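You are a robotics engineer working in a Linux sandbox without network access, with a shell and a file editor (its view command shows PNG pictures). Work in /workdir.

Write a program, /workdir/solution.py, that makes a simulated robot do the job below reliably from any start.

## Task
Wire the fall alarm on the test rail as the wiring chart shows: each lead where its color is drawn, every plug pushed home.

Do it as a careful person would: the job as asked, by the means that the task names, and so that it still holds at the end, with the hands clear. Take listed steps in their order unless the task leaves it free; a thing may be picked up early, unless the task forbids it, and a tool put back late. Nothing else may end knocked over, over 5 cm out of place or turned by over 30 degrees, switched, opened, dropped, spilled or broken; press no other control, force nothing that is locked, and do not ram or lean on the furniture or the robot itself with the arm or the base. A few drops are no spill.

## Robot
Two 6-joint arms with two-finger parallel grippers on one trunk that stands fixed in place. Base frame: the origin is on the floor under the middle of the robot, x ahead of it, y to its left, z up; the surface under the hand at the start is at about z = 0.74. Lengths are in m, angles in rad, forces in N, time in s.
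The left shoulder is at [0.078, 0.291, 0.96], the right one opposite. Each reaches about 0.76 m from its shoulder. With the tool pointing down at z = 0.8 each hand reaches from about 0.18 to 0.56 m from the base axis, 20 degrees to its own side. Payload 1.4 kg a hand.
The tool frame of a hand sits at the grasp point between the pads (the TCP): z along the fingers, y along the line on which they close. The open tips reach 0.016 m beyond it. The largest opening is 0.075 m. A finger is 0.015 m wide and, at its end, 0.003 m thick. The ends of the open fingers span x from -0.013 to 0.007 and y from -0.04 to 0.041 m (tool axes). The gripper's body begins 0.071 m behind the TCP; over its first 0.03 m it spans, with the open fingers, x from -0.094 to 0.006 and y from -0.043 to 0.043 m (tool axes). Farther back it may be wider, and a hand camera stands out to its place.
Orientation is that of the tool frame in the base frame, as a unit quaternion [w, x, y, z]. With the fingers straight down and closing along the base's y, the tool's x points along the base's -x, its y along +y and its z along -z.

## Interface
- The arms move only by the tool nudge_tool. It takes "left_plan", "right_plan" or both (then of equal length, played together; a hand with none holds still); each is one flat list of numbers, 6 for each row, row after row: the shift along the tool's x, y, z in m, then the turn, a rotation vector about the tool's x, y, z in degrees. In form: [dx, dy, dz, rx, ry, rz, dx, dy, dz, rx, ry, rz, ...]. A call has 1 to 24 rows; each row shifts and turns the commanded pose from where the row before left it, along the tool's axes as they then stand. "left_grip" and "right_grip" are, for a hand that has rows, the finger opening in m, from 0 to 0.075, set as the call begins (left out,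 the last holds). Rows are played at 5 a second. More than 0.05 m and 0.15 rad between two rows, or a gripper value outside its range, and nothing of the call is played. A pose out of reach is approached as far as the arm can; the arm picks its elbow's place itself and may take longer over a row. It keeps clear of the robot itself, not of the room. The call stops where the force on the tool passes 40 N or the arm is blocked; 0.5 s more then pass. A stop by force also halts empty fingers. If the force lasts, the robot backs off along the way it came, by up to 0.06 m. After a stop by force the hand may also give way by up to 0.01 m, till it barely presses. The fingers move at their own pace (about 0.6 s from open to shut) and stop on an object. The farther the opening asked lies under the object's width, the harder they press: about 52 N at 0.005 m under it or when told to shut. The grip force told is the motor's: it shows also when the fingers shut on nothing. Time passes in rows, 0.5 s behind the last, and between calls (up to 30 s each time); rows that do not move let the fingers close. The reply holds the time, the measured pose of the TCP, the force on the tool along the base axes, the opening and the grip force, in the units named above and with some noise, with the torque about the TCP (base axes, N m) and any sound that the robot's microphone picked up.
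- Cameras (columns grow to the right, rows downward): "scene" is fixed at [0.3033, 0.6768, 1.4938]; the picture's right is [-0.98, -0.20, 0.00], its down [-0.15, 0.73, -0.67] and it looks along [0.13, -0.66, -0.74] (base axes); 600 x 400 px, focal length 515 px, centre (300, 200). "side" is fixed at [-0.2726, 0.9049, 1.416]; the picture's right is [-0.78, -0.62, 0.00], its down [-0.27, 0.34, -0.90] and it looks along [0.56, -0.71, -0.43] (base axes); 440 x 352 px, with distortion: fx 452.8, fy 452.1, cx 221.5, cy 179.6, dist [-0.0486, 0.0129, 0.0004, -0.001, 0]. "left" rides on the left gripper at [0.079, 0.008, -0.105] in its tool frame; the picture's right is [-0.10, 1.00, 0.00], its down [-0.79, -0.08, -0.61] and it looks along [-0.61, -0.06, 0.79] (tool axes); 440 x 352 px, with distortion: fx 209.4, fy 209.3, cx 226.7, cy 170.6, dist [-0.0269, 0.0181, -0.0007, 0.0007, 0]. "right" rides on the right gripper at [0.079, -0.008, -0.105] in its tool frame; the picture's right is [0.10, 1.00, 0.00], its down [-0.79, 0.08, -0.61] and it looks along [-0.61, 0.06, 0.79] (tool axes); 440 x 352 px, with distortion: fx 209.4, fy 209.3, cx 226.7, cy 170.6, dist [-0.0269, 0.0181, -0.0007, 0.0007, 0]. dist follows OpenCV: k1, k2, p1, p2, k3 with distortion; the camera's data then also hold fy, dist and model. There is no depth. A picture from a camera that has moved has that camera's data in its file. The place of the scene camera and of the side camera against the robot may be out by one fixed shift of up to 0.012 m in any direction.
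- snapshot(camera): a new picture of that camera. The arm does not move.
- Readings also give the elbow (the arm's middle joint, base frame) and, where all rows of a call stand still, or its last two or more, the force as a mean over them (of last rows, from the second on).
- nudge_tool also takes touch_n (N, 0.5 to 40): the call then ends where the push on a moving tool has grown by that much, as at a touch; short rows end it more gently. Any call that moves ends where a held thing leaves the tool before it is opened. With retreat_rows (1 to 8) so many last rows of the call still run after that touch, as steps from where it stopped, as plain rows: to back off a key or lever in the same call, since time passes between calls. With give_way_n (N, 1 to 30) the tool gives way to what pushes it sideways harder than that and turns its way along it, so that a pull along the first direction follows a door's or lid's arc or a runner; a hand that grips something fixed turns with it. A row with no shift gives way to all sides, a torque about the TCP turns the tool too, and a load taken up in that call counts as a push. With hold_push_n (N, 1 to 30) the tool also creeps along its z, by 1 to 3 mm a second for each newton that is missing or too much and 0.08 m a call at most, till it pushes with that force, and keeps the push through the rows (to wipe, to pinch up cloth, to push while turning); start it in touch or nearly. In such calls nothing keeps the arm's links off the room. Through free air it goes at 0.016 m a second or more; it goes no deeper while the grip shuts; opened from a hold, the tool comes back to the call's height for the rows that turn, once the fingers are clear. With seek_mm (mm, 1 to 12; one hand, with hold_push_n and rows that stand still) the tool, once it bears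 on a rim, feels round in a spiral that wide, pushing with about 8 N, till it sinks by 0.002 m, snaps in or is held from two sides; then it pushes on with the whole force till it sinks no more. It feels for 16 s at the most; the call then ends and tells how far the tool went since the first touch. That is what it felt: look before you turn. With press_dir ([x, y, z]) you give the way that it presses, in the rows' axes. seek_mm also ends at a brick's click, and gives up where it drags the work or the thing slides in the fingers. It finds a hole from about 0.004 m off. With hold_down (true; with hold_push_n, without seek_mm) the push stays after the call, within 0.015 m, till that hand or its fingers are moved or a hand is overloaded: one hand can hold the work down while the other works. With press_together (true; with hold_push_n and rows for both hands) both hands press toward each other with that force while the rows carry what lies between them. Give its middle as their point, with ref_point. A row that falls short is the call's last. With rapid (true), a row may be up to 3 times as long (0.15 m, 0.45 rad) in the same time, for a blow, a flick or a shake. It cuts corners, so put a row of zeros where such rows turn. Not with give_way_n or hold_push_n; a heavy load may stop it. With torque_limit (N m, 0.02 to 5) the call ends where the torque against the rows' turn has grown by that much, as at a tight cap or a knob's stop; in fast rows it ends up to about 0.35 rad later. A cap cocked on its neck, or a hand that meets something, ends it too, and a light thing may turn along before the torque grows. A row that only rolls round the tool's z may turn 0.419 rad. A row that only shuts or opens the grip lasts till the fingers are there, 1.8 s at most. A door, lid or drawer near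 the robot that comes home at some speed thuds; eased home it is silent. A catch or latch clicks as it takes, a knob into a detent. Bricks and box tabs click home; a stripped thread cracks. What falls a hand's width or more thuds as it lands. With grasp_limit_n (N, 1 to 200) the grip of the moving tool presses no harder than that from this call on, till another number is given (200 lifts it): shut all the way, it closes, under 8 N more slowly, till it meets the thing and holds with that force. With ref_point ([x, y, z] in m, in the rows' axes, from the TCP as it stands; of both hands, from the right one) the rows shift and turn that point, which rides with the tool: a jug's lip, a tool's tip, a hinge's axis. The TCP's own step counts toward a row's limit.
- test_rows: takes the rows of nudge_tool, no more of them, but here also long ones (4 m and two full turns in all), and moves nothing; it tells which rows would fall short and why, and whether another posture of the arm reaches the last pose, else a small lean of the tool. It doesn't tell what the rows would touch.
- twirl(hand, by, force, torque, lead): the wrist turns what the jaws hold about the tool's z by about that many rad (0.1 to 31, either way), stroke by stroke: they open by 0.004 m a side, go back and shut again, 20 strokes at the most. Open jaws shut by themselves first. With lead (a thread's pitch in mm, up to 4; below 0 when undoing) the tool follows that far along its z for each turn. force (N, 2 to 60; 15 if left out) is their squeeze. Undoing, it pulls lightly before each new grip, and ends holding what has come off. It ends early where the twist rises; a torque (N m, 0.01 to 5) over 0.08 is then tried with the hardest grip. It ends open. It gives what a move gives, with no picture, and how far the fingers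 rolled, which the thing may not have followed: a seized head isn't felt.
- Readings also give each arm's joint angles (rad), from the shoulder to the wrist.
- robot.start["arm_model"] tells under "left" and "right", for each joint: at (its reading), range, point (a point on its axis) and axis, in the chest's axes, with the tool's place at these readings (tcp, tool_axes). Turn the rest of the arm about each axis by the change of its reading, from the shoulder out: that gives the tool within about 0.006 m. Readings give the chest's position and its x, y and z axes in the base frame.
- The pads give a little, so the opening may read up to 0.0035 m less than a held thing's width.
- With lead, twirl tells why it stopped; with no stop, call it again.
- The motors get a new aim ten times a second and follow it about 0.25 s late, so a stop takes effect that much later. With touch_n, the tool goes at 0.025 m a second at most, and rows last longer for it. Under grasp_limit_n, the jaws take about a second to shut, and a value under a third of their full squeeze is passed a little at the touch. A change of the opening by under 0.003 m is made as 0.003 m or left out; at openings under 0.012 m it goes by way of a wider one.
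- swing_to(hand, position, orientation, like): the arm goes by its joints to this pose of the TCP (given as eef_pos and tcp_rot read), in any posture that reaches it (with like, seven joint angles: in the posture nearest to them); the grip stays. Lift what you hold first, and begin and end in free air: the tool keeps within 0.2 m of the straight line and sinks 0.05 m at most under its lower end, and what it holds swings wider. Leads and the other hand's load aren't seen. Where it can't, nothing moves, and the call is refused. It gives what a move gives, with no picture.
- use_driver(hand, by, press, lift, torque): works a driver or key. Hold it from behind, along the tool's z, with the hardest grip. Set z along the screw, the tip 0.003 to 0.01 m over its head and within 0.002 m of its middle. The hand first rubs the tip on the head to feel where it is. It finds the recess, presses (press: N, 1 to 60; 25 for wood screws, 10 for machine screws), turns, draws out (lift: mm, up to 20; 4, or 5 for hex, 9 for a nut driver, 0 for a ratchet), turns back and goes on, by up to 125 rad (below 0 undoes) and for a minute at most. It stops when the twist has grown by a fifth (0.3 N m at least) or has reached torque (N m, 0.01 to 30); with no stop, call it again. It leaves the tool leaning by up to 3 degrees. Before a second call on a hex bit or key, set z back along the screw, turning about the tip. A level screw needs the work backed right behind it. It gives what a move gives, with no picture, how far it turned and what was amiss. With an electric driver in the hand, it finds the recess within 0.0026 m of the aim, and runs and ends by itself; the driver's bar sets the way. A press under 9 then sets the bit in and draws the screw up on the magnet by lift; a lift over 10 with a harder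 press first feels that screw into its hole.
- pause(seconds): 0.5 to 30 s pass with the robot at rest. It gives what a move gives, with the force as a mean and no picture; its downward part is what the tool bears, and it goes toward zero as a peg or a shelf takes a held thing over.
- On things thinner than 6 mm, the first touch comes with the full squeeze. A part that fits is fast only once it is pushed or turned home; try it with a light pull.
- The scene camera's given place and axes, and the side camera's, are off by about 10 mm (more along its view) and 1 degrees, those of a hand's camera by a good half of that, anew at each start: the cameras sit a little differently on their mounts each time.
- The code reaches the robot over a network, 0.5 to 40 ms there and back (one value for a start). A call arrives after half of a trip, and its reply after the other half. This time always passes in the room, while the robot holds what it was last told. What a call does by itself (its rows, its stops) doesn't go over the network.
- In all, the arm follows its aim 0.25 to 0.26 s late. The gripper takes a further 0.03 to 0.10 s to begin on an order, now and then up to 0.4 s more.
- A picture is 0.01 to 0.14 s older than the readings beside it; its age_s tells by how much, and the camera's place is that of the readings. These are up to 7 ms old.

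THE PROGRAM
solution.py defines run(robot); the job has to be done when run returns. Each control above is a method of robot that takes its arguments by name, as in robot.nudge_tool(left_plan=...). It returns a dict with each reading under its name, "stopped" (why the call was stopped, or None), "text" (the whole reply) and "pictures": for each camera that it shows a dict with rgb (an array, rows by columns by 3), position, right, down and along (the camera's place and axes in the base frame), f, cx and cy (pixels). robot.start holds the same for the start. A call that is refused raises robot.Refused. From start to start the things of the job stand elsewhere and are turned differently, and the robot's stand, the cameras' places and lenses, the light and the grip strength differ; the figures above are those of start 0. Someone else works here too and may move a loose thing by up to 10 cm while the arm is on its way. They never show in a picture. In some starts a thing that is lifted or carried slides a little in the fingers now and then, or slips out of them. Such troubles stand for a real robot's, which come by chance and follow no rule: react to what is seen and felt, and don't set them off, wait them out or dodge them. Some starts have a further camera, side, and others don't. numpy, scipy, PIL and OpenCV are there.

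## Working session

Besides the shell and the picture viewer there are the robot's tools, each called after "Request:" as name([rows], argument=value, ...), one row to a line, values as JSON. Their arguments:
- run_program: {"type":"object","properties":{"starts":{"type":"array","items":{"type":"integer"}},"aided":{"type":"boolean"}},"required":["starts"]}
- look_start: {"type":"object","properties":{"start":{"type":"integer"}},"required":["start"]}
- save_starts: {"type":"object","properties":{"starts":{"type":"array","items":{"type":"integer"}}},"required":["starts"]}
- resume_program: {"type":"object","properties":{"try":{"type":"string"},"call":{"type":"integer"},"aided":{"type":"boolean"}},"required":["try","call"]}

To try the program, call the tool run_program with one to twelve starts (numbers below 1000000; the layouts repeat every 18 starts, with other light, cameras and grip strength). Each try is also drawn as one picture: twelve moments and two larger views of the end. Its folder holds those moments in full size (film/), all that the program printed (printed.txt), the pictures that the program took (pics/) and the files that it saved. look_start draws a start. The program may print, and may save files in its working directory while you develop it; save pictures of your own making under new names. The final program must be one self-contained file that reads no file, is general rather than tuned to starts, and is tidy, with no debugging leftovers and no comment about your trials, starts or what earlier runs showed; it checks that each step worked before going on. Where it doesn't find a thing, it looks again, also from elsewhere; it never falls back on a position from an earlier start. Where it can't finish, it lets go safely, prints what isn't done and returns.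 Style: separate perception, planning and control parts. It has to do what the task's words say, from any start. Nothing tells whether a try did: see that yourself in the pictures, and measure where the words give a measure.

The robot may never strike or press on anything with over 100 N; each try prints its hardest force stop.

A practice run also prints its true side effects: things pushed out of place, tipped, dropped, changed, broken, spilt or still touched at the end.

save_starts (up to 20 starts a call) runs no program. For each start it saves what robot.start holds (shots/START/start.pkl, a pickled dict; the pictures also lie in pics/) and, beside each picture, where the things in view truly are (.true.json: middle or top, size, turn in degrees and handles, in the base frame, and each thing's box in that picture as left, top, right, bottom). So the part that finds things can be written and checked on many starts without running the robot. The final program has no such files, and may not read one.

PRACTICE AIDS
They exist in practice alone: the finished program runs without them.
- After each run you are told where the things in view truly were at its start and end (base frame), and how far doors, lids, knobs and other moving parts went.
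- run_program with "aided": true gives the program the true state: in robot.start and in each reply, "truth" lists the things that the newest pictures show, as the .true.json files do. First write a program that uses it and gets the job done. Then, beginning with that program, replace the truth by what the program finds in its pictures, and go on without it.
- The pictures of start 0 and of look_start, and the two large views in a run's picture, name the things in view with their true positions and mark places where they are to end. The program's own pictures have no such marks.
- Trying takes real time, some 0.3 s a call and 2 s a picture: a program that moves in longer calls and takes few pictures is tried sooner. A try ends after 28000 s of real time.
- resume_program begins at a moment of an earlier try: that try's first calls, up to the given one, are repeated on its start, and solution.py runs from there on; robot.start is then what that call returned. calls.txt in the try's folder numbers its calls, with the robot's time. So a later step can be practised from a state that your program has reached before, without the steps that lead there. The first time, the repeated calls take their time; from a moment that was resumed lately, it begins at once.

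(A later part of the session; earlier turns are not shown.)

```bash
cd /workdir; cat src/p1_geometry.py src/p2_perception.py
```

```text
"""Wire the fall alarm on the test rail as its wiring chart shows.

The marks printed on the rail's units serve as a gauge: each picture of a hand camera that shows
some of them tells where that hand really is. Every plug is found on the table, picked up, measured
in the fingers, lined up with its socket, pushed home and checked.

Parts: known shapes, geometry, perception, planning, control, the job.
"""
import itertools
from collections import Counter
from dataclasses import dataclass, replace

import cv2
import numpy as np
S = np.r_[[1e3] * 3, [57.3] * 3]  #DBG
def log(*a): pass  #DBG

# ======================================================================================
# Known shapes (m)
# ======================================================================================

HANDS = ("left", "right")
TABLE_Z = 0.74

# Rail frame: origin in the middle of the row of sockets, x into the units, y to the left, z up.
SOCKET_HEIGHT = 0.0395
SOCKET_Y = np.array([365, 270, 156, 110, 64, -64, -110, -156, -280, -405]) / 1000
# Units: middle y, width, top.
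UNITS = np.array([[365, 70, 52], [270, 70, 52], [110, 156, 82], [-110, 156, 82],
                  [-280, 80, 52], [-405, 90, 52]]) / 1000
# Dark marks on the units' fronts: y, z, half width, half height. The sockets come first.
MARKS = np.vstack([
    [[y, 0, 0.0035, 0.0035] for y in SOCKET_Y],
    np.array([
        [366.0, 41.3, 10.2, 3.8], [365.1, 30.1, 20.7, 3.8], [365.8, 16.3, 11.2, 4.1],
        [269.3, 41.3, 17.6, 3.8], [270.3, 30.0, 20.7, 3.8], [270.8, 16.3, 11.2, 4.1],
        [156.5, 67.6, 21.0, 6.6], [86.3, 68.2, 41.1, 6.6], [109.6, 43.6, 48.0, 9.2],
        [157.1, 16.1, 11.2, 4.1], [108.8, 16.2, 18.4, 4.1], [65.4, 15.5, 14.8, 4.1],
        [-85.8, 68.1, 44.2, 6.9], [-154.8, 68.4, 20.7, 6.9], [-110.7, 44.0, 33.5, 10.0],
        [-63.6, 15.9, 12.0, 4.1], [-111.2, 16.1, 16.6, 4.1], [-156.7, 16.3, 19.2, 4.1],
        [-279.9, 41.3, 17.1, 4.1], [-279.7, 30.0, 17.1, 4.1], [-278.4, 15.9, 19.7, 4.1],
        [-404.2, 41.4, 26.1, 4.1], [-404.2, 30.1, 16.1, 4.1], [-404.3, 16.2, 13.0, 4.1],
    ]) / 1000])
PRINT_DEPTH = 0.0005            # the print lies this far behind the sockets' mouths
# Where the chart draws the sockets, as shares of the way from the first to the last.
CHART_SPACING = np.array([0, 0.128, 0.277, 0.337, 0.398, 0.560, 0.620, 0.680, 0.842, 1])

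# Plug frame: origin in the middle of the body, x along the pin.
BODY_LENGTH, BODY_WIDTH, BODY_EDGE = 0.032, 0.015, 0.003
TAIL_LENGTH, TAIL_RADII = 0.010, (0.005, 0.0023)
PIN_RADIUS = 0.0032
PIN_LENGTH = {"blue": 0.030, "green": 0.030, "yellow": 0.030, "red": 0.030, "black": 0.010}
HUES = {"blue": (45, 100, 190), "green": (45, 135, 60), "yellow": (230, 195, 40), "red": (200, 40, 38)}

# Sections of a finger in the tool frame: z, near x, far x, thickness.
FINGER = np.array([[16, 6.0, -6, 2.7], [-8, 6.4, -24, 6.9], [-43, 6.7, -51, 21], [-56, 6.8, -90, 25.5]]) / 1000
FINGER_BACK = np.array([-6, -24, -62, -90]) / 1000      # how far these sections reach when they meet an edge
FINGER_TIP = np.array([0, 0, 0.016])
WIDE_OPEN = 0.075


class Failure(Exception):
    """A step did not work; the text says why."""


class Tangled(Failure):
    """Something lies between the fingers and the plug, most likely a lead."""


# ======================================================================================
# Geometry
# ======================================================================================

def turn(vector):
    """Rotation matrix of a rotation vector."""
    return cv2.Rodrigues(np.asarray(vector, float))[0]


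def turn_vector(rotation):
    """Rotation vector of a rotation matrix."""
    axis = (rotation - rotation.T)[[2, 0, 1], [1, 2, 0]] / 2
    sine, cosine = np.linalg.norm(axis), (np.trace(rotation) - 1) / 2
    if sine > 1e-6:
        return axis * np.arctan2(sine, cosine) / sine
    return axis if cosine > 0 else cv2.Rodrigues(rotation)[0].ravel()


def pose(rotation=None, position=(0, 0, 0)):
    matrix = np.eye(4)
    if rotation is not None:
        matrix[:3, :3] = rotation
    matrix[:3, 3] = position
    return matrix


def shift(*position):
    return pose(None, position)


def spin(x=0.0, y=0.0, z=0.0):
    """Pose turned about z, then the new y, then the new x (degrees)."""
    x, y, z = np.radians([x, y, z])
    return pose(turn([0, 0, z]) @ turn([0, y, 0]) @ turn([x, 0, 0]))


def step(six):
    """Pose of a shift and a rotation vector."""
    return pose(turn(six[3:]), six[:3])


def inverse(matrix):
    return pose(matrix[:3, :3].T, -matrix[:3, :3].T @ matrix[:3, 3])


def difference(start, end):
    """The step, in the axes of start, that leads from start to end."""
    change = inverse(start) @ end
    return np.r_[change[:3, 3], turn_vector(change[:3, :3])]


def place(matrix, points):
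    return np.asarray(points) @ matrix[:3, :3].T + matrix[:3, 3]


def distance(first, second):
    return np.linalg.norm(first[:3, 3] - second[:3, 3])


def heading(matrix):
    """Direction of the x axis on the table, in degrees."""
    return np.degrees(np.arctan2(matrix[1, 0], matrix[0, 0]))


def upright(matrix):
    """The same place and x axis, with the y axis level."""
    return shift(*matrix[:3, 3]) @ spin(z=heading(matrix), y=-np.degrees(np.arcsin(matrix[2, 0])))


def wrap(degrees):
    return (degrees + 180) % 360 - 180


def squared_up(columns):
    left, _, right = np.linalg.svd(np.array(columns, float).T)
    return left @ right


def quaternion_turn(quaternion):
    w, vector = quaternion[0], np.array(quaternion[1:], float)
    sine = np.linalg.norm(vector)
    return turn(vector * 2 * np.arctan2(sine, w) / max(sine, 1e-12))


def jacobian(function, x, value, size=1e-5):
    return np.array([(function(x + size * unit) - value) / size for unit in np.eye(len(x))]).T


def fit(residuals, start, mean, covariance, rounds=6, outlier=2.0):
    """Robust least squares under a Gaussian prior; gives the estimate and its covariance."""
    x, prior = np.array(start, float), np.linalg.inv(covariance)
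    for _ in range(rounds):
        value = residuals(x)
        slope = jacobian(residuals, x, value)
        weighted = slope.T / (1 + (value / outlier) ** 2)
        covariance = np.linalg.inv(weighted @ slope + prior)
        change = covariance @ (weighted @ value + prior @ (x - mean))
        x -= change
        if np.abs(change).max() < 2e-5:
            break
    return x, covariance


class Chain:
    """Kinematics of one arm, as its motors tell them."""

    JOINTS = [0, 1, 3, 4, 5, 6]
    LINK_MASSES = np.array([1.2, 1.0, 0.45, 0.4, 0.75])

    def __init__(self, start, hand):
        model = start["arm_model"][hand]
        chest = pose(squared_up(start["chest axes"]), start["chest position"])
        self.zero = np.array(model["at"])[self.JOINTS]
        self.low, self.high = np.array(model["range"])[self.JOINTS].T
        self.points = place(chest, np.array(model["point"])[self.JOINTS])
        axes = np.array(model["axis"])[self.JOINTS] @ chest[:3, :3].T
        self.axes = axes / np.linalg.norm(axes, axis=1, keepdims=True)
        self.tool = chest @ pose(squared_up(model["tool_axes"]), model["tcp"])

    def walk(self, joints):
        """Tool pose, and a point and the direction of each joint's axis."""
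        rotation, origin = np.eye(3), np.zeros(3)
        points, axes = np.empty((6, 3)), np.empty((6, 3))
        for i, angle in enumerate(joints - self.zero):
            points[i], axes[i] = rotation @ self.points[i] + origin, rotation @ self.axes[i]
            rotation = rotation @ turn(self.axes[i] * angle)
            origin = points[i] - rotation @ self.points[i]
        return pose(rotation, origin) @ self.tool, points, axes

    def forward(self, joints):
        return self.walk(joints)[0]

    def slopes(self, joints):
        """Tool pose and its Jacobian in base axes."""
        tool, points, axes = self.walk(joints)
        return tool, np.vstack([np.cross(axes, tool[:3, 3] - points).T, axes.T])

    def solve(self, goal, joints, margin=0.0):
        """Joint angles for a tool pose, sought from the given ones, and whether they reach it."""
        scale = np.array([1, 1, 1, 0.2, 0.2, 0.2])
        for _ in range(25):
            tool, slope = self.slopes(joints)
            error = scale * np.r_[goal[:3, 3] - tool[:3, 3], turn_vector(goal[:3, :3] @ tool[:3, :3].T)]
            if np.linalg.norm(error) < 2e-5:
                break
            slope *= scale[:, None]
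            change = np.linalg.solve(slope.T @ slope + 2e-5 * np.eye(6), slope.T @ error)
            change *= min(1.0, 0.5 / np.abs(change).max())
            before, joints = joints, np.clip(joints + change, self.low + margin, self.high - margin)
            if np.abs(joints - before).max() < 1e-4:
                break
        return joints, np.linalg.norm(error) < 5e-4

    def weight_torques(self, joints):
        tool, points, axes = self.walk(joints)
        middles = np.array([(points[1] + points[2]) / 2, (points[2] + points[3]) / 2, points[4], points[5],
                            place(tool, [-0.035, 0, -0.11])])
        levers = np.array([self.LINK_MASSES[max(i - 1, 0):] @ (middles[max(i - 1, 0):] - points[i])
                           for i in range(6)])
        return 9.81 * (axes[:, 1] * levers[:, 0] - axes[:, 0] * levers[:, 1])


def ring(x, radius, count=8):
    angles = np.arange(count) * 2 * np.pi / count
    return np.c_[np.full(count, x), radius * np.cos(angles), radius * np.sin(angles)]


def corners(low, high):
    return np.array(list(itertools.product(*zip(low, high))), float)


def plug_parts():
    """The coloured parts of a plug, each as the corners of a convex solid: body and tail."""
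    half = np.array([BODY_LENGTH, BODY_WIDTH, BODY_WIDTH]) / 2
    outward = corners([0, 0, 0], [1, 1, 1])[1:]
    reaches = half - BODY_EDGE + BODY_EDGE * outward / np.linalg.norm(outward, axis=1, keepdims=True)
    body = np.vstack([corners(-reach, reach) for reach in reaches])
    tail = np.vstack([ring(-half[0], TAIL_RADII[0]), ring(-half[0] - TAIL_LENGTH, TAIL_RADII[1])])
    return [body, tail]


def pin_part(colour):
    return np.vstack([ring(BODY_LENGTH / 2 + x, PIN_RADIUS) for x in (0, PIN_LENGTH[colour])])


def finger_parts(opening, sides=(1, -1)):
    """The fingers as convex solids in the tool frame."""
    parts = []
    for side in sides:
        inner = opening / 2
        sections = [np.array([[near, side * inner, z], [far, side * inner, z],
                              [near, side * (inner + thick), z], [far, side * (inner + min(thick, 0.004)), z]])
                    for z, near, far, thick in FINGER]
        parts += [np.vstack(pair) for pair in zip(sections, sections[1:])]
    return parts


def palm_parts(opening):
    """What lies behind the fingers: their feet, the slide and the motor."""
    reach = opening / 2 + 0.03
    return [corners([-0.094, -reach, -0.072], [0.010, reach, -0.052]),
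            corners([-0.098, -0.046, -0.092], [0.012, 0.046, -0.056]),
            corners([-0.098, -0.035, -0.20], [-0.008, 0.035, -0.09])]


# ======================================================================================
# Perception
# ======================================================================================

class View:
    """One picture of a hand camera. Its pose is the best estimate of where that camera truly was."""

    def __init__(self, hand, picture, joints, opening):
        self.hand, self.joints, self.opening = hand, joints, opening
        self.rgb = np.asarray(picture["rgb"], np.float32)
        self.grey = np.ascontiguousarray(self.rgb[..., 1])
        self.read_pose = pose(squared_up([picture[k] for k in ("right", "down", "along")]), picture["position"])
        self.focal = np.array([picture["f"], picture.get("fy", picture["f"])], float)
        self.centre = np.array([picture["cx"], picture["cy"]], float) - 0.5
        self.bend = np.array(picture.get("dist", np.zeros(5)), float)
        self.size = np.array(self.grey.shape[::-1])
        self.pose = self.read_pose
        self.tool = None
        self.hidden = None      # mask of what the hand and the seated plugs hide
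        self.marks = {}
        self.covers = {}

    def project(self, points, camera=None):
        """Pixels of points; those beside or behind the camera land far outside the picture."""
        camera = self.pose if camera is None else camera
        local = (np.asarray(points) - camera[:3, 3]) @ camera[:3, :3]
        x, y = np.moveaxis(local[..., :2] / np.maximum(local[..., 2:], 1e-3), -1, 0)
        square = np.minimum(x * x + y * y, 2.5)
        k1, k2, p1, p2, k3 = self.bend
        gain = 1 + square * (k1 + square * (k2 + square * k3))
        skew = 2 * np.clip(x * y, -2, 2)
        bent = np.stack([x * gain + p1 * skew + p2 * (square + 2 * np.minimum(x * x, 2.5)),
                         y * gain + p2 * skew + p1 * (square + 2 * np.minimum(y * y, 2.5))], -1)
        return bent * self.focal + self.centre

    def inside(self, pixels, border=1):
        return ((pixels >= border) & (pixels <= self.size - 1 - border)).all(-1)

    def sample(self, image, points, camera=None):
        """The image's values at a 2-d grid of points, and which of these are in the picture."""
        pixels = self.project(points, camera).astype(np.float32)
        return cv2.remap(image, pixels[..., 0], pixels[..., 1], cv2.INTER_LINEAR), self.inside(pixels)

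    def shadow(self, parts, frame, grow=0):
        """Mask of the pixels that convex solids, given in a frame, cover."""
        mask = np.zeros(self.grey.shape, np.uint8)
        for part in parts:
            outline = cv2.convexHull(np.round(self.project(place(frame, part)) * 8).astype(np.int32))
            cv2.fillConvexPoly(mask, outline, 1, shift=3)
        return (cv2.dilate(mask, disc(grow)) if grow else mask) > 0

    def gripper_mask(self, grow=2):
        return (self.shadow(finger_parts(self.opening), self.tool, grow)
                | self.shadow(palm_parts(self.opening), self.tool, 5))

    def coverage(self, parts, frame, pixels, blur, camera=None):
        """How much of each pixel convex solids cover, with soft edges."""
        outside = np.min([outline_distance(self.project(place(frame, part), camera), pixels)
                          for part in parts], axis=0)
        return 0.5 - 0.5 * np.tanh(outside / blur)

    def balanced(self):
        """The picture with the table's grey as 1 in all three colours."""
        if "balanced" not in self.covers:
            pixels = self.rgb[::3, ::3].reshape(-1, 3)
            light = pixels.mean(1)
            plain = pixels[(np.ptp(pixels, axis=1) < 0.3 * light) & (light > 0.6 * np.percentile(light, 90))]
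            top = self.rgb[:self.size[1] // 2:3, ::3].reshape(-1, 3)
            tint = np.median(top / np.maximum(top.mean(1, keepdims=True), 1), axis=0)
            self.covers["balanced"] = self.rgb / (tint * np.median(plain.mean(1))).astype(np.float32)
        return self.covers["balanced"]
< truncated lines 346-521 >
...""Indices of the state that bear on this hand: the rail's, then the arm's."""
        count = len(self.ARM_SPREAD)
        return np.r_[0:4, 4 + count * HANDS.index(hand) + np.arange(count)]

    def rail(self, values=None):
        values = self.state if values is None else values
        return pose(turn([0, 0, values[3]]), values[:3])

    def joint_errors(self, hand, joints, values):
        return values[self.OFFSETS] + values[self.SAG] * self.chains[hand].weight_torques(joints)

    def true_joints(self, hand, joints):
        return joints + self.joint_errors(hand, joints, self.state[self.share(hand)])

    def tool(self, hand, joints, values=None):
        """True pose of the tool at these joint readings."""
        values = self.state[self.share(hand)] if values is None else values
        reached = self.chains[hand].forward(joints + self.joint_errors(hand, joints, values))
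        return shift(*values[self.FOOT]) @ reached @ step(values[self.REST])

    def camera_in_tool(self, hand, values=None):
        values = self.state[self.share(hand)] if values is None else values
        return shift(*FINGER_TIP) @ pose(turn(values[self.MOUNT])) @ shift(*-FINGER_TIP) @ self.mount[hand]

    def joints_for(self, hand, tool, near, margin=0.0):
        """Joint readings at which the tool truly has this pose, and whether the arm reaches it."""
        values, chain = self.state[self.share(hand)], self.chains[hand]
        goal = shift(*-values[self.FOOT]) @ tool @ inverse(step(values[self.REST]))
        joints, reached = chain.solve(goal, near + self.joint_errors(hand, near, values))
        joints = joints - self.joint_errors(hand, joints - values[self.OFFSETS], values)
        inside = np.clip(joints, chain.low + margin, chain.high - margin)
        return inside, reached and np.array_equal(inside, joints)

    def find_mount(self, views):
        """Set where the camera sits on its hand from the outline of the open fingers in some pictures."""
        view, hand = views[0], views[0].hand
        grey = np.sort([v.grey for v in views], axis=0)[-2]
        darkest, lightest = cv2.erode(grey, disc(3)), cv2.dilate(grey, disc(3))
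        level = 1.7 * np.median(grey[-40:, view.size[0] // 3:-view.size[0] // 3])
        cover = np.where(lightest - darkest > 45, (lightest - grey) / np.maximum(lightest - darkest, 1), grey < level)
        view.tool = np.eye(4)
        view.pose = self.read_mount[hand]
        parts, x = finger_parts(view.opening), np.zeros(3)
        tips = view.shadow([corners([-0.012, -0.06, -0.022], [0.012, 0.06, 0.028])], view.tool, 8)
        for blur, stride in ((6, 5), (2.5, 3), (0.9, 1)):
            pixels = pixels_of(tips)[::stride]
            seen = cv2.GaussianBlur(cover.astype(np.float32), (0, 0), max(0.8 * blur - 0.7, 0.01))[tips][::stride]
            x, _ = fit(lambda x: (view.coverage(parts, view.tool, pixels, blur, shift(*x) @ view.pose) - seen) / 0.2,
                       x, np.zeros(3), np.eye(3) * 0.006 ** 2)
        self.mount[hand] = shift(*x) @ self.read_mount[hand]

    def fade(self, hand, joints):
        kept = 0.8 * np.exp(-np.linalg.norm(joints - self.last_joints[hand]) / 0.4)
        rest = self.share(hand)[self.REST]
        self.state[rest] *= kept
        self.covariance[rest] *= kept
        self.covariance[:, rest] *= kept
        self.covariance[rest, rest] += (1 - kept ** 2) * self.REST_SPREAD ** 2
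        self.last_joints[hand] = joints

    def settle(self, view):
        """Give the view the pose that follows from its joint readings."""
        view.tool = self.tool(view.hand, view.joints)
        view.pose = view.tool @ self.camera_in_tool(view.hand)

    def locate(self, view, blockers=(), search=None):
        """Give the view its true pose and learn from the marks in it. Blockers: (parts, frame) of what hides marks."""
        hand, joints, share = view.hand, view.joints, self.share(view.hand)
        self.fade(hand, joints)
        mean, covariance = self.state[share], self.covariance[np.ix_(share, share)]

        def camera(values):
            return inverse(self.rail(values)) @ self.tool(hand, joints, values) @ self.camera_in_tool(hand, values)

        self.settle(view)
        hidden = view.gripper_mask(1)
        for parts, frame in blockers:
            hidden |= view.shadow(parts, frame, 1)
        guess, values, view.marks = camera(mean), mean, {}
        if search:
            guess = search_rail(view, guess, **search)
            values, _ = fit(lambda v: difference(guess, camera(v)) / 0.002, mean, mean, covariance, outlier=99)
        for _ in range(3):
            marks = measure_marks(view, guess, hidden)
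            if len(marks) < 3:
                return False
            values, narrowed = fit(lambda v: mark_errors(view, camera(v), marks), values, mean, covariance, 4)
            before, guess = guess, camera(values)
            if np.abs(mark_errors(view, guess, marks) - mark_errors(view, before, marks)).max() < 4:
                break
        if np.percentile(np.abs(mark_errors(view, guess, marks)), 75) > 2.5 or (search and len(marks) < 8):
            return False
        gain = self.covariance[:, share] @ np.linalg.inv(covariance)
        self.state = self.state + gain @ (values - mean)
        self.covariance = self.covariance - gain @ (covariance - narrowed) @ gain.T
        view.marks = marks
        self.settle(view)
        return True


# ---- the plugs -----------------------------------------------------------------------

@dataclass(eq=False)
class Plug:
    colour: str
    pose: np.ndarray
    misfit: float = 0.0     # share of the outline's area that the picture contradicts
    range: float = 0.0      # distance from the camera that saw it; a grazing view counts as a far one


def viewing_range(view, frame):
    sight = view.pose[:3, 3] - frame[:3, 3]
    return sight @ sight / max(sight[2], 0.01)


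def plug_coverage(view, colour, frame, pixels, blur):
    """How much of each pixel a plug's colour covers; a pin that points at the camera hides some of it."""
    drawn = view.coverage(plug_parts(), frame, pixels, blur)
    sight = place(inverse(frame), view.pose[:3, 3])
    if sight[0] > 0.4 * np.linalg.norm(sight):
        return drawn * (1 - view.coverage([pin_part(colour)], frame, pixels, blur))
    return drawn


def moved(frame, free, amounts):
    """A frame after a step in some of its six freedoms."""
    six = np.zeros(6)
    six[free] = amounts
    return frame @ step(six)


def fit_plug(views, plug, spread, blurs=(2.0, 0.9)):
    """Move a plug's shape onto its colour in the pictures; spread tells how far each of its six freedoms may go."""
    colour, free = plug.colour, np.flatnonzero(spread)
    masks, x = [view.veiled(colour) for view in views], np.zeros(len(free))
    for blur in blurs:
        areas = [view.shadow(plug_parts(), moved(plug.pose, free, x), int(2 * blur) + 1) for view in views]
        if all((area & ~mask).sum() < max(20, 0.4 * area.sum()) for area, mask in zip(areas, masks)):
            return Plug(colour, plug.pose, 9.0)
        pixels = [pixels_of(area & ~mask) for area, mask in zip(areas, masks)]
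        seen = [cv2.GaussianBlur(view.cover(colour), (0, 0), max(0.8 * blur - 0.7, 0.01))[area & ~mask]
                for view, area, mask in zip(views, areas, masks)]

        def drawn(x):
            return [plug_coverage(view, colour, moved(plug.pose, free, x), own, blur) for view, own in zip(views, pixels)]

        x, _ = fit(lambda x: (np.concatenate(drawn(x)) - np.concatenate(seen)) / 0.3,
                   x, np.zeros(len(free)), np.diag(np.asarray(spread)[free] ** 2), 5)
    misfit = max(((model - image) ** 2).sum() / max(model.sum(), 30) for model, image in zip(drawn(x), seen))
    frame = moved(plug.pose, free, x)
    return Plug(colour, frame, misfit, viewing_range(views[-1], frame))


LYING_Z = TABLE_Z + BODY_WIDTH / 2
TABLE_CELL = 0.002
TABLE_GRID = np.stack(np.meshgrid(np.arange(0.17, 0.58, TABLE_CELL), np.arange(-0.6, 0.6, TABLE_CELL), [LYING_Z],
                                  indexing="ij"), -1)[:, :, 0]


def find_lying_plugs(view, colour, rail):
    """The plugs of this colour that the view shows on the table in front of the rail."""
    cover, seen = view.sample(view.cover(colour) * ~view.hidden, TABLE_GRID)
    solid = (cover > 0.5) & seen & (place(inverse(rail), TABLE_GRID)[..., 0] < -0.002)
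    depth = cv2.distanceTransform(solid.astype(np.uint8), cv2.DIST_L2, 5) * TABLE_CELL
    depth = cv2.GaussianBlur(depth, (0, 0), 1.5)
    plugs = []
    for _ in range(5):
        cell = np.unravel_index(depth.argmax(), depth.shape)
        if depth[cell] < 0.004:
            break
        plug = fit_lying_plug(view, colour, TABLE_GRID[cell])
        depth[np.linalg.norm(TABLE_GRID - TABLE_GRID[cell], axis=-1) < 0.012] = 0
        if plug.misfit < 0.2 and stands_out(view, plug) and all(distance(p.pose, plug.pose) > 0.012 for p in plugs):
            plugs.append(plug)
            covered = view.shadow(plug_parts(), plug.pose, 1).astype(np.uint8)
            depth[view.sample(covered, TABLE_GRID)[0] > 0] = 0
    return plugs


def stands_out(view, plug):
    """Whether a plug shows whole and has light table around it, unlike a chance patch of something large and dark."""
    inner, outer = (view.shadow(plug_parts(), plug.pose, grow) for grow in (2, 7))
    around = outer & ~inner & ~view.hidden
    return (view.inside(view.project(place(plug.pose, plug_parts()[0])), 2).all() and around.sum() > 20
            and np.percentile(view.balanced()[around].max(1), 25) > 0.5)


def fit_lying_plug(view, colour, position):
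    """The best plug near a place on the table, whichever way it points."""
    flat = [0.01, 0.01, 0, 0, 0, 0.5]
    guesses = [shift(*position) @ spin(z=angle) for angle in range(0, 180, 20)]
    near = view.shadow([corners([-0.02, -0.02, -0.008], [0.02, 0.02, 0.008])], guesses[0]) & ~view.veiled(colour)
    pixels, seen = pixels_of(near), view.cover(colour)[near]
    if len(pixels) < 20:
        return Plug(colour, guesses[0], 9.0)
    guesses.sort(key=lambda g: ((view.coverage(plug_parts()[:1], g, pixels, 1.5) - seen) ** 2).sum())
    best = min((fit_plug([view], Plug(colour, guess), flat) for guess in guesses[:2]), key=lambda p: p.misfit)
    other = fit_plug([view], Plug(colour, best.pose @ spin(z=180)), flat, blurs=(0.9,))
    return max((best, other), key=lambda plug: tail_evidence(view, plug) - 5 * plug.misfit)


def tail_evidence(view, plug):
    """How much more of the lead's colour shows behind a plug than before it (-1 to 1)."""
    along = BODY_LENGTH / 2 + np.arange(0.004, 0.0161, 0.002)
    veiled, shares = view.veiled(plug.colour).astype(np.uint8), []
    for side in (-1, 1):
        points = place(plug.pose, np.c_[side * along, 0 * along, 0 * along])[None]
        cover, seen = view.sample(view.cover(plug.colour), points)
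        shares.append(np.where(seen & (view.sample(veiled, points)[0] == 0), cover, 0.5).mean())
    return shares[0] - shares[1]


GLARE, GLARE_SPREAD = 0.3, 0.17     # how many pixels the bright ground eats into a plug's outline


def outline_samples(view, frame):
    """Points along the outline of a plug's body (plug frame) and the outward direction of each in the picture."""
    body = plug_parts()[0]
    pixels = view.project(place(frame, body))
    hull = cv2.convexHull(pixels.astype(np.float32), returnPoints=False)[:, 0]
    starts, edges = body[hull], np.roll(body[hull], -1, 0) - body[hull]
    runs = np.roll(pixels[hull], -1, 0) - pixels[hull]
    lengths = np.maximum(np.hypot(*runs.T), 1e-9)
    ends = np.cumsum(lengths)
    along = np.arange(0, ends[-1], 1.0)
    index = np.searchsorted(ends, along, "right")
    share = 1 - (ends[index] - along) / lengths[index]
    return starts[index] + edges[index] * share[:, None], (runs[:, ::-1] * [1, -1] / lengths[:, None])[index]


def find_edges(view, frame, hidden, reach):
    """Along a plug's outline: its points, their outward directions, the nearest edges, and how many points show."""
    points, normals = outline_samples(view, frame)
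    offsets = np.arange(-reach - 1, reach + 1.01, 0.125)
    lines = (view.project(place(frame, points))[:, None] + normals[:, None] * offsets[:, None]).astype(np.float32)
    profiles = cv2.remap(view.whiteness(), lines[..., 0], lines[..., 1], cv2.INTER_CUBIC)
    covered = cv2.remap(hidden.astype(np.uint8), lines[..., 0], lines[..., 1], cv2.INTER_NEAREST) > 0
    covered |= ~view.inside(lines)
    rises = (profiles[:, 16:] - profiles[:, :-16]) * ~(covered[:, 16:] | covered[:, :-16])
    best = (rises * np.exp(-0.3 * (offsets[8:-8] / reach) ** 2)).argmax(1)
    rows, middle = np.arange(len(points)), len(offsets) // 2
    shown = ~covered[:, middle - 8:middle + 9].any(1)
    found = shown & (rises[rows, best] > 0.1) & (best > 0) & (best < rises.shape[1] - 1)
    return points[found], normals[found], lines[rows, best + 8][found], shown.sum()


def fit_edges(view, plug, spread, reaches=(5, 2.5, 1.5)):
    """Move a near plug's outline onto the edges in a picture; unlike colours, these show in shade and gloss."""
    hidden, x = view.gripper_mask(0), np.zeros(7)
    for reach in reaches:
        points, normals, edges, shown = find_edges(view, plug.pose @ step(x[:6]), hidden, reach)
        if len(points) < 8:
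            return Plug(plug.colour, plug.pose, 9.0)

        def errors(x):
            return ((view.project(place(plug.pose @ step(x[:6]), points)) - edges) * normals).sum(1) - GLARE - x[6]

        x, _ = fit(lambda x: errors(x) / 0.5, x, np.zeros(7), np.diag(np.r_[spread, GLARE_SPREAD] ** 2),
                   outlier=0.5 * reach)
    frame = plug.pose @ step(x[:6])
    return Plug(plug.colour, frame, 1 - (np.abs(errors(x)) < 0.8).sum() / shown, viewing_range(view, frame))


def refine(view, plug):
    """A plug's pose, corrected by a near view where that shows it well."""
    seen = fit_edges(view, plug, [0.0015, 0.003, 0.0015, 0.03, 0.02, 0.1])
    log("   lying", difference(plug.pose, seen.pose) * S, "misfit %.2f" % seen.misfit)  #DBG
    return seen if seen.misfit < 0.6 else plug


def fit_resting(views, plug):
    """A plug's pose from a view from above and one from its end. It lies flat, unless its lead clearly holds it up."""
    blurs = (4, 2, 0.9)
    flat = fit_plug(views, plug, [0.004, 0.003, 0.0005, 0, 0, 0.1], blurs)
    free = fit_plug(views, plug, [0.004, 0.003, 0.005, 0.15, 0.2, 0.1], blurs)
    height = free.pose[2, 3] - LYING_Z
    log("   free", difference(plug.pose, free.pose) * S, "misfit %.2f flat %.2f" % (free.misfit, flat.misfit))  #DBG
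    if height < 0.003 or (height < 0.009 and free.misfit > flat.misfit - 0.025):
        return flat
    steepest = (height - 0.002) / (BODY_LENGTH / 2)
    pitch = -np.arcsin(free.pose[2, 0])
    level = spin(y=np.degrees(np.clip(pitch, -steepest, steepest) - pitch))
    return Plug(plug.colour, shift(0, 0, -0.002) @ free.pose @ level, free.misfit)
```

```bash
cd /workdir; sed -n 72,252p src/p2_perception.py
```

```text
            self.covers["balanced"] = self.rgb / (tint * np.median(plain.mean(1))).astype(np.float32)
        return self.covers["balanced"]

    def whiteness(self):
        """The least of the three colours: low on all plugs and leads, high on the table and the units."""
        if "whiteness" not in self.covers:
            self.covers["whiteness"] = self.balanced().min(2)
        return self.covers["whiteness"]

    def cover(self, colour):
        """How much of each pixel a lead of this colour covers (0 to 1)."""
        if colour not in self.covers:
            self.covers[colour] = dark_cover(self.balanced()) if colour == "black" \
                else colour_cover(self.balanced(), HUES[colour])
        return self.covers[colour]

    def veiled(self, colour):
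        """Mask of where a plug of this colour might be hidden, by other leads too."""
        if ("others", colour) not in self.covers:
            others = np.max([self.cover(other) for other in PIN_LENGTH if other != colour], axis=0)
            self.covers["others", colour] = (others > 0.5) & (self.cover(colour) < 0.5)
        return self.hidden | self.covers["others", colour]


def disc(radius):
    return cv2.getStructuringElement(cv2.MORPH_ELLIPSE, (2 * radius + 1,) * 2)


def outline_distance(points, pixels):
    """Signed distance of pixels from the convex outline of points; below zero inside."""
    outline = points[cv2.convexHull(points.astype(np.float32), returnPoints=False)[:, 0]]
    edges = np.roll(outline, -1, 0) - outline
    normals = edges[:, ::-1] * [1, -1] / np.maximum(np.hypot(*edges.T), 1e-9)[:, None]
    return (pixels @ normals.T - (outline * normals).sum(1)).max(1)


def colour_cover(image, hue):
    hue = np.array(hue, np.float32) - np.mean(hue, dtype=np.float32)
    hue /= np.linalg.norm(hue)
    light = image.mean(2)
    chroma = image - light[..., None]
    strength = chroma @ hue
    match = strength / np.maximum(np.linalg.norm(chroma, axis=2), 1e-3)
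    core = (match > 0.93) & (strength > 0.09) & (strength > 0.36 * light)
    full = cv2.dilate(strength * core, disc(2))
    cover = np.clip(strength / np.maximum(full, 1e-3), 0, 1) * (full > 0) * (match > 0.6)
    solid = cv2.morphologyEx((core | (cover > 0.5)).astype(np.uint8), cv2.MORPH_CLOSE, disc(1))
    return np.maximum(cover, cv2.erode(solid, disc(1))).astype(np.float32)


def dark_cover(image):
    light = image.max(2)
    core = (light < 0.45) & (np.ptp(image, axis=2) < 0.09)
    darkest = cv2.erode(np.where(core, light, 9).astype(np.float32), disc(2))
    ground = np.maximum(cv2.dilate(light, disc(3)), 0.6)
    cover = np.clip((ground - light) / np.maximum(ground - darkest, 0.1), 0, 1) * (darkest < 9)
    cover *= np.ptp(image, axis=2) < 0.14
    solid = cv2.morphologyEx((core | (cover > 0.5)).astype(np.uint8), cv2.MORPH_CLOSE, disc(1))
    return np.maximum(cover, cv2.erode(solid, disc(1))).astype(np.float32)


def pixels_of(mask):
    return np.argwhere(mask)[:, ::-1].astype(float)


# ---- the rail ------------------------------------------------------------------------

def front_grid(ys, zs):
    y, z = np.meshgrid(ys, zs)
    return np.stack([np.zeros_like(y), y, z], -1)


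def rail_pattern(ys, zs):
    """What the units' fronts look like: above zero on the marks, below zero between them."""
    _, y, z = np.moveaxis(front_grid(ys, zs), -1, 0)
    pattern, front = np.zeros(y.shape, np.float32), np.zeros(y.shape, bool)
    for middle, width, top in UNITS:
        front |= (abs(y - middle) < width / 2 - 0.005) & (z < top - 0.004)
    for index, (mark_y, mark_z, half_width, half_height) in enumerate(MARKS):
        weight = 3 if index < len(SOCKET_Y) else 1 if half_height < 0.006 else 0.5
        pattern[(abs(y - mark_y) < half_width) & (abs(z - mark_z) < half_height)] = weight
    return cv2.GaussianBlur((pattern - pattern[front].mean()) * front, (0, 0), 0.7)


def search_rail(view, camera, reach, depths, rolls, yaws):
    """The camera pose in the rail frame, near a guess, from which the fronts look most as they should."""
    cell = 0.002
    ys, zs = np.arange(0.41, -0.46, -cell), np.arange(0.085, -0.02, -cell)
    pattern = rail_pattern(ys, zs)
    across, up = (np.array(reach) / cell).astype(int)
    grid = front_grid(ys[0] + cell * (across - np.arange(len(ys) + 2 * across)),
                      zs[0] + cell * (up - np.arange(len(zs) + 2 * up)))
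    grey = cv2.GaussianBlur(view.grey, (0, 0), 0.6)
    pivot = shift(*place(camera, [0, 0, 0.13]))
    found = []
    for depth, roll, yaw in itertools.product(depths, rolls, yaws):
        guess = shift(depth, 0, 0) @ pivot @ spin(x=roll, z=yaw) @ inverse(pivot) @ camera
        image, seen = view.sample(grey, grid, guess)
        ground = cv2.morphologyEx(image, cv2.MORPH_CLOSE, np.ones((7, 7), np.uint8))
        dark = np.clip(1 - image / np.maximum(ground, 1), 0, 0.45) * (seen & (ground > 70))
        _, score, _, (column, row) = cv2.minMaxLoc(cv2.matchTemplate(dark, pattern, cv2.TM_CCORR))
        found.append((score, shift(0, (column - across) * cell, (row - up) * cell) @ guess))
    return max(found, key=lambda entry: entry[0])[1]


def measure_mark(view, camera, index, hidden):
    """Pixel of the middle of a mark near where it is expected, or None where it is not in plain sight."""
    y, z, half_width, half_height = MARKS[index]
    cell, socket = 0.0005, index < len(SOCKET_Y)
    margin = (0.004, 0.004) if socket else (0.0035, 0.0018 if half_height < 0.006 else 0.0025)
    ys, zs = (np.arange(-n, n + 1) * cell for n in np.round(np.add((half_width, half_height), margin) / cell))
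    middle = np.array([y, z])
    for _ in range(5):
        grid = front_grid(middle[0] + ys, middle[1] + zs)
        image, seen = view.sample(view.grey, grid, camera)
        rim = np.r_[image[0], image[-1], image[:, 0], image[:, -1]]
        ground = max(np.percentile(rim, 70), 1)
        dark = np.clip(0.9 - image / ground, 0, None)
        if not seen.all() or dark.sum() < 5:
            return None
        middle = middle + np.array([dark.sum(0) @ ys, dark.sum(1) @ zs]) / dark.sum()
    ink = dark.sum() * cell ** 2 / (4 * half_width * half_height)
    plain = np.percentile(rim, 2) > 0.75 * ground and not view.sample(hidden, grid, camera)[0].any()
    if plain and (0.2 if socket else 0.08) < ink < 0.7 and np.abs(middle - (y, z)).max() < 0.005:
        return view.project([0, *middle], camera)
    return None


def measure_marks(view, camera, hidden):
    hidden = hidden.astype(np.uint8)
    points = np.c_[np.zeros(len(MARKS)), MARKS[:, :2]]
    sight = points - camera[:3, 3]
    ranges = np.linalg.norm(sight, axis=1)
    clear = view.inside(view.project(points, camera), 3) & (sight[:, 0] > 0.4 * ranges) & (ranges < 0.6)
    pixels = {index: measure_mark(view, camera, index, hidden) for index in np.flatnonzero(clear)}
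    return {index: pixel for index, pixel in pixels.items() if pixel is not None}


def mark_errors(view, camera, marks):
    """How far the measured marks lie from where that camera would see them, in standard deviations."""
    indices = np.array(list(marks))
    socket = indices < len(SOCKET_Y)
    points = np.c_[np.where(socket, 0, PRINT_DEPTH), MARKS[indices, :2]]
    spread = np.where(socket[:, None], [0.12, 0.12], [0.6, 0.18])
    return ((view.project(points, camera) - np.array(list(marks.values()))) / spread).ravel()


class Calibration:
    """Where the rail stands and how the true hands differ from their readings.

    The state holds the rail's place and heading and, for each arm, the joints' offsets, their sag under
    the arm's weight, the camera's turn on its mount, the shift of the arm's foot, and a small rest that
    fades as the arm moves.
    """

    OFFSETS, SAG, MOUNT, FOOT, REST = slice(4, 10), slice(10, 16), slice(16, 19), slice(19, 22), slice(22, 28)
    ARM_MEAN = np.r_[np.radians([0, -0.5, 0.4, 0, 0, 0, 0, 0.07, -0.06, 0.55, 0.6, 0.6, 0, -0.3, 0]), np.zeros(9)]
    REST_SPREAD = np.r_[[0.0007] * 3, np.radians([0.25] * 3)]
    ARM_SPREAD = np.r_[np.radians([0.5, 0.35, 0.5, 2.6, 1.6, 2.3, 0.01, 0.02, 0.02, 0.1, 0.15, 0.15, 0.3, 0.4, 0.3]),
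                       0.003, 0.0025, 0.0025, REST_SPREAD]
    WRIST_LEVER = 0.244     # the readings put the fingertips nearly right, however far the wrist's pitch is off

    def __init__(self, start, chains):
        self.chains = chains
        self.state = np.r_[0.5, 0, TABLE_Z + SOCKET_HEIGHT, 0, self.ARM_MEAN, self.ARM_MEAN]
        root = np.diag(np.r_[0.1, 0.1, 0.0005, 0.07, self.ARM_SPREAD, self.ARM_SPREAD])
        self.read_mount, self.mount, self.last_joints = {}, {}, {}
        for hand in HANDS:
            share = self.share(hand)
            root[share[self.FOOT][0]] += self.WRIST_LEVER * root[share[self.OFFSETS][3]]
            view = View(hand, start["pictures"][hand], chains[hand].zero, WIDE_OPEN)
            tool = pose(quaternion_turn(start[f"{hand}_tcp_rot"]), start[f"{hand}_eef_pos"])
            self.mount[hand] = self.read_mount[hand] = inverse(tool) @ view.read_pose
            self.last_joints[hand] = chains[hand].zero
        self.covariance = root @ root.T

    def share(self, hand):
        """Indices of the state that bear on this hand: the rail's, then the arm's."""
        count = len(self.ARM_SPREAD)
        return np.r_[0:4, 4 + count * HANDS.index(hand) + np.arange(count)]
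```

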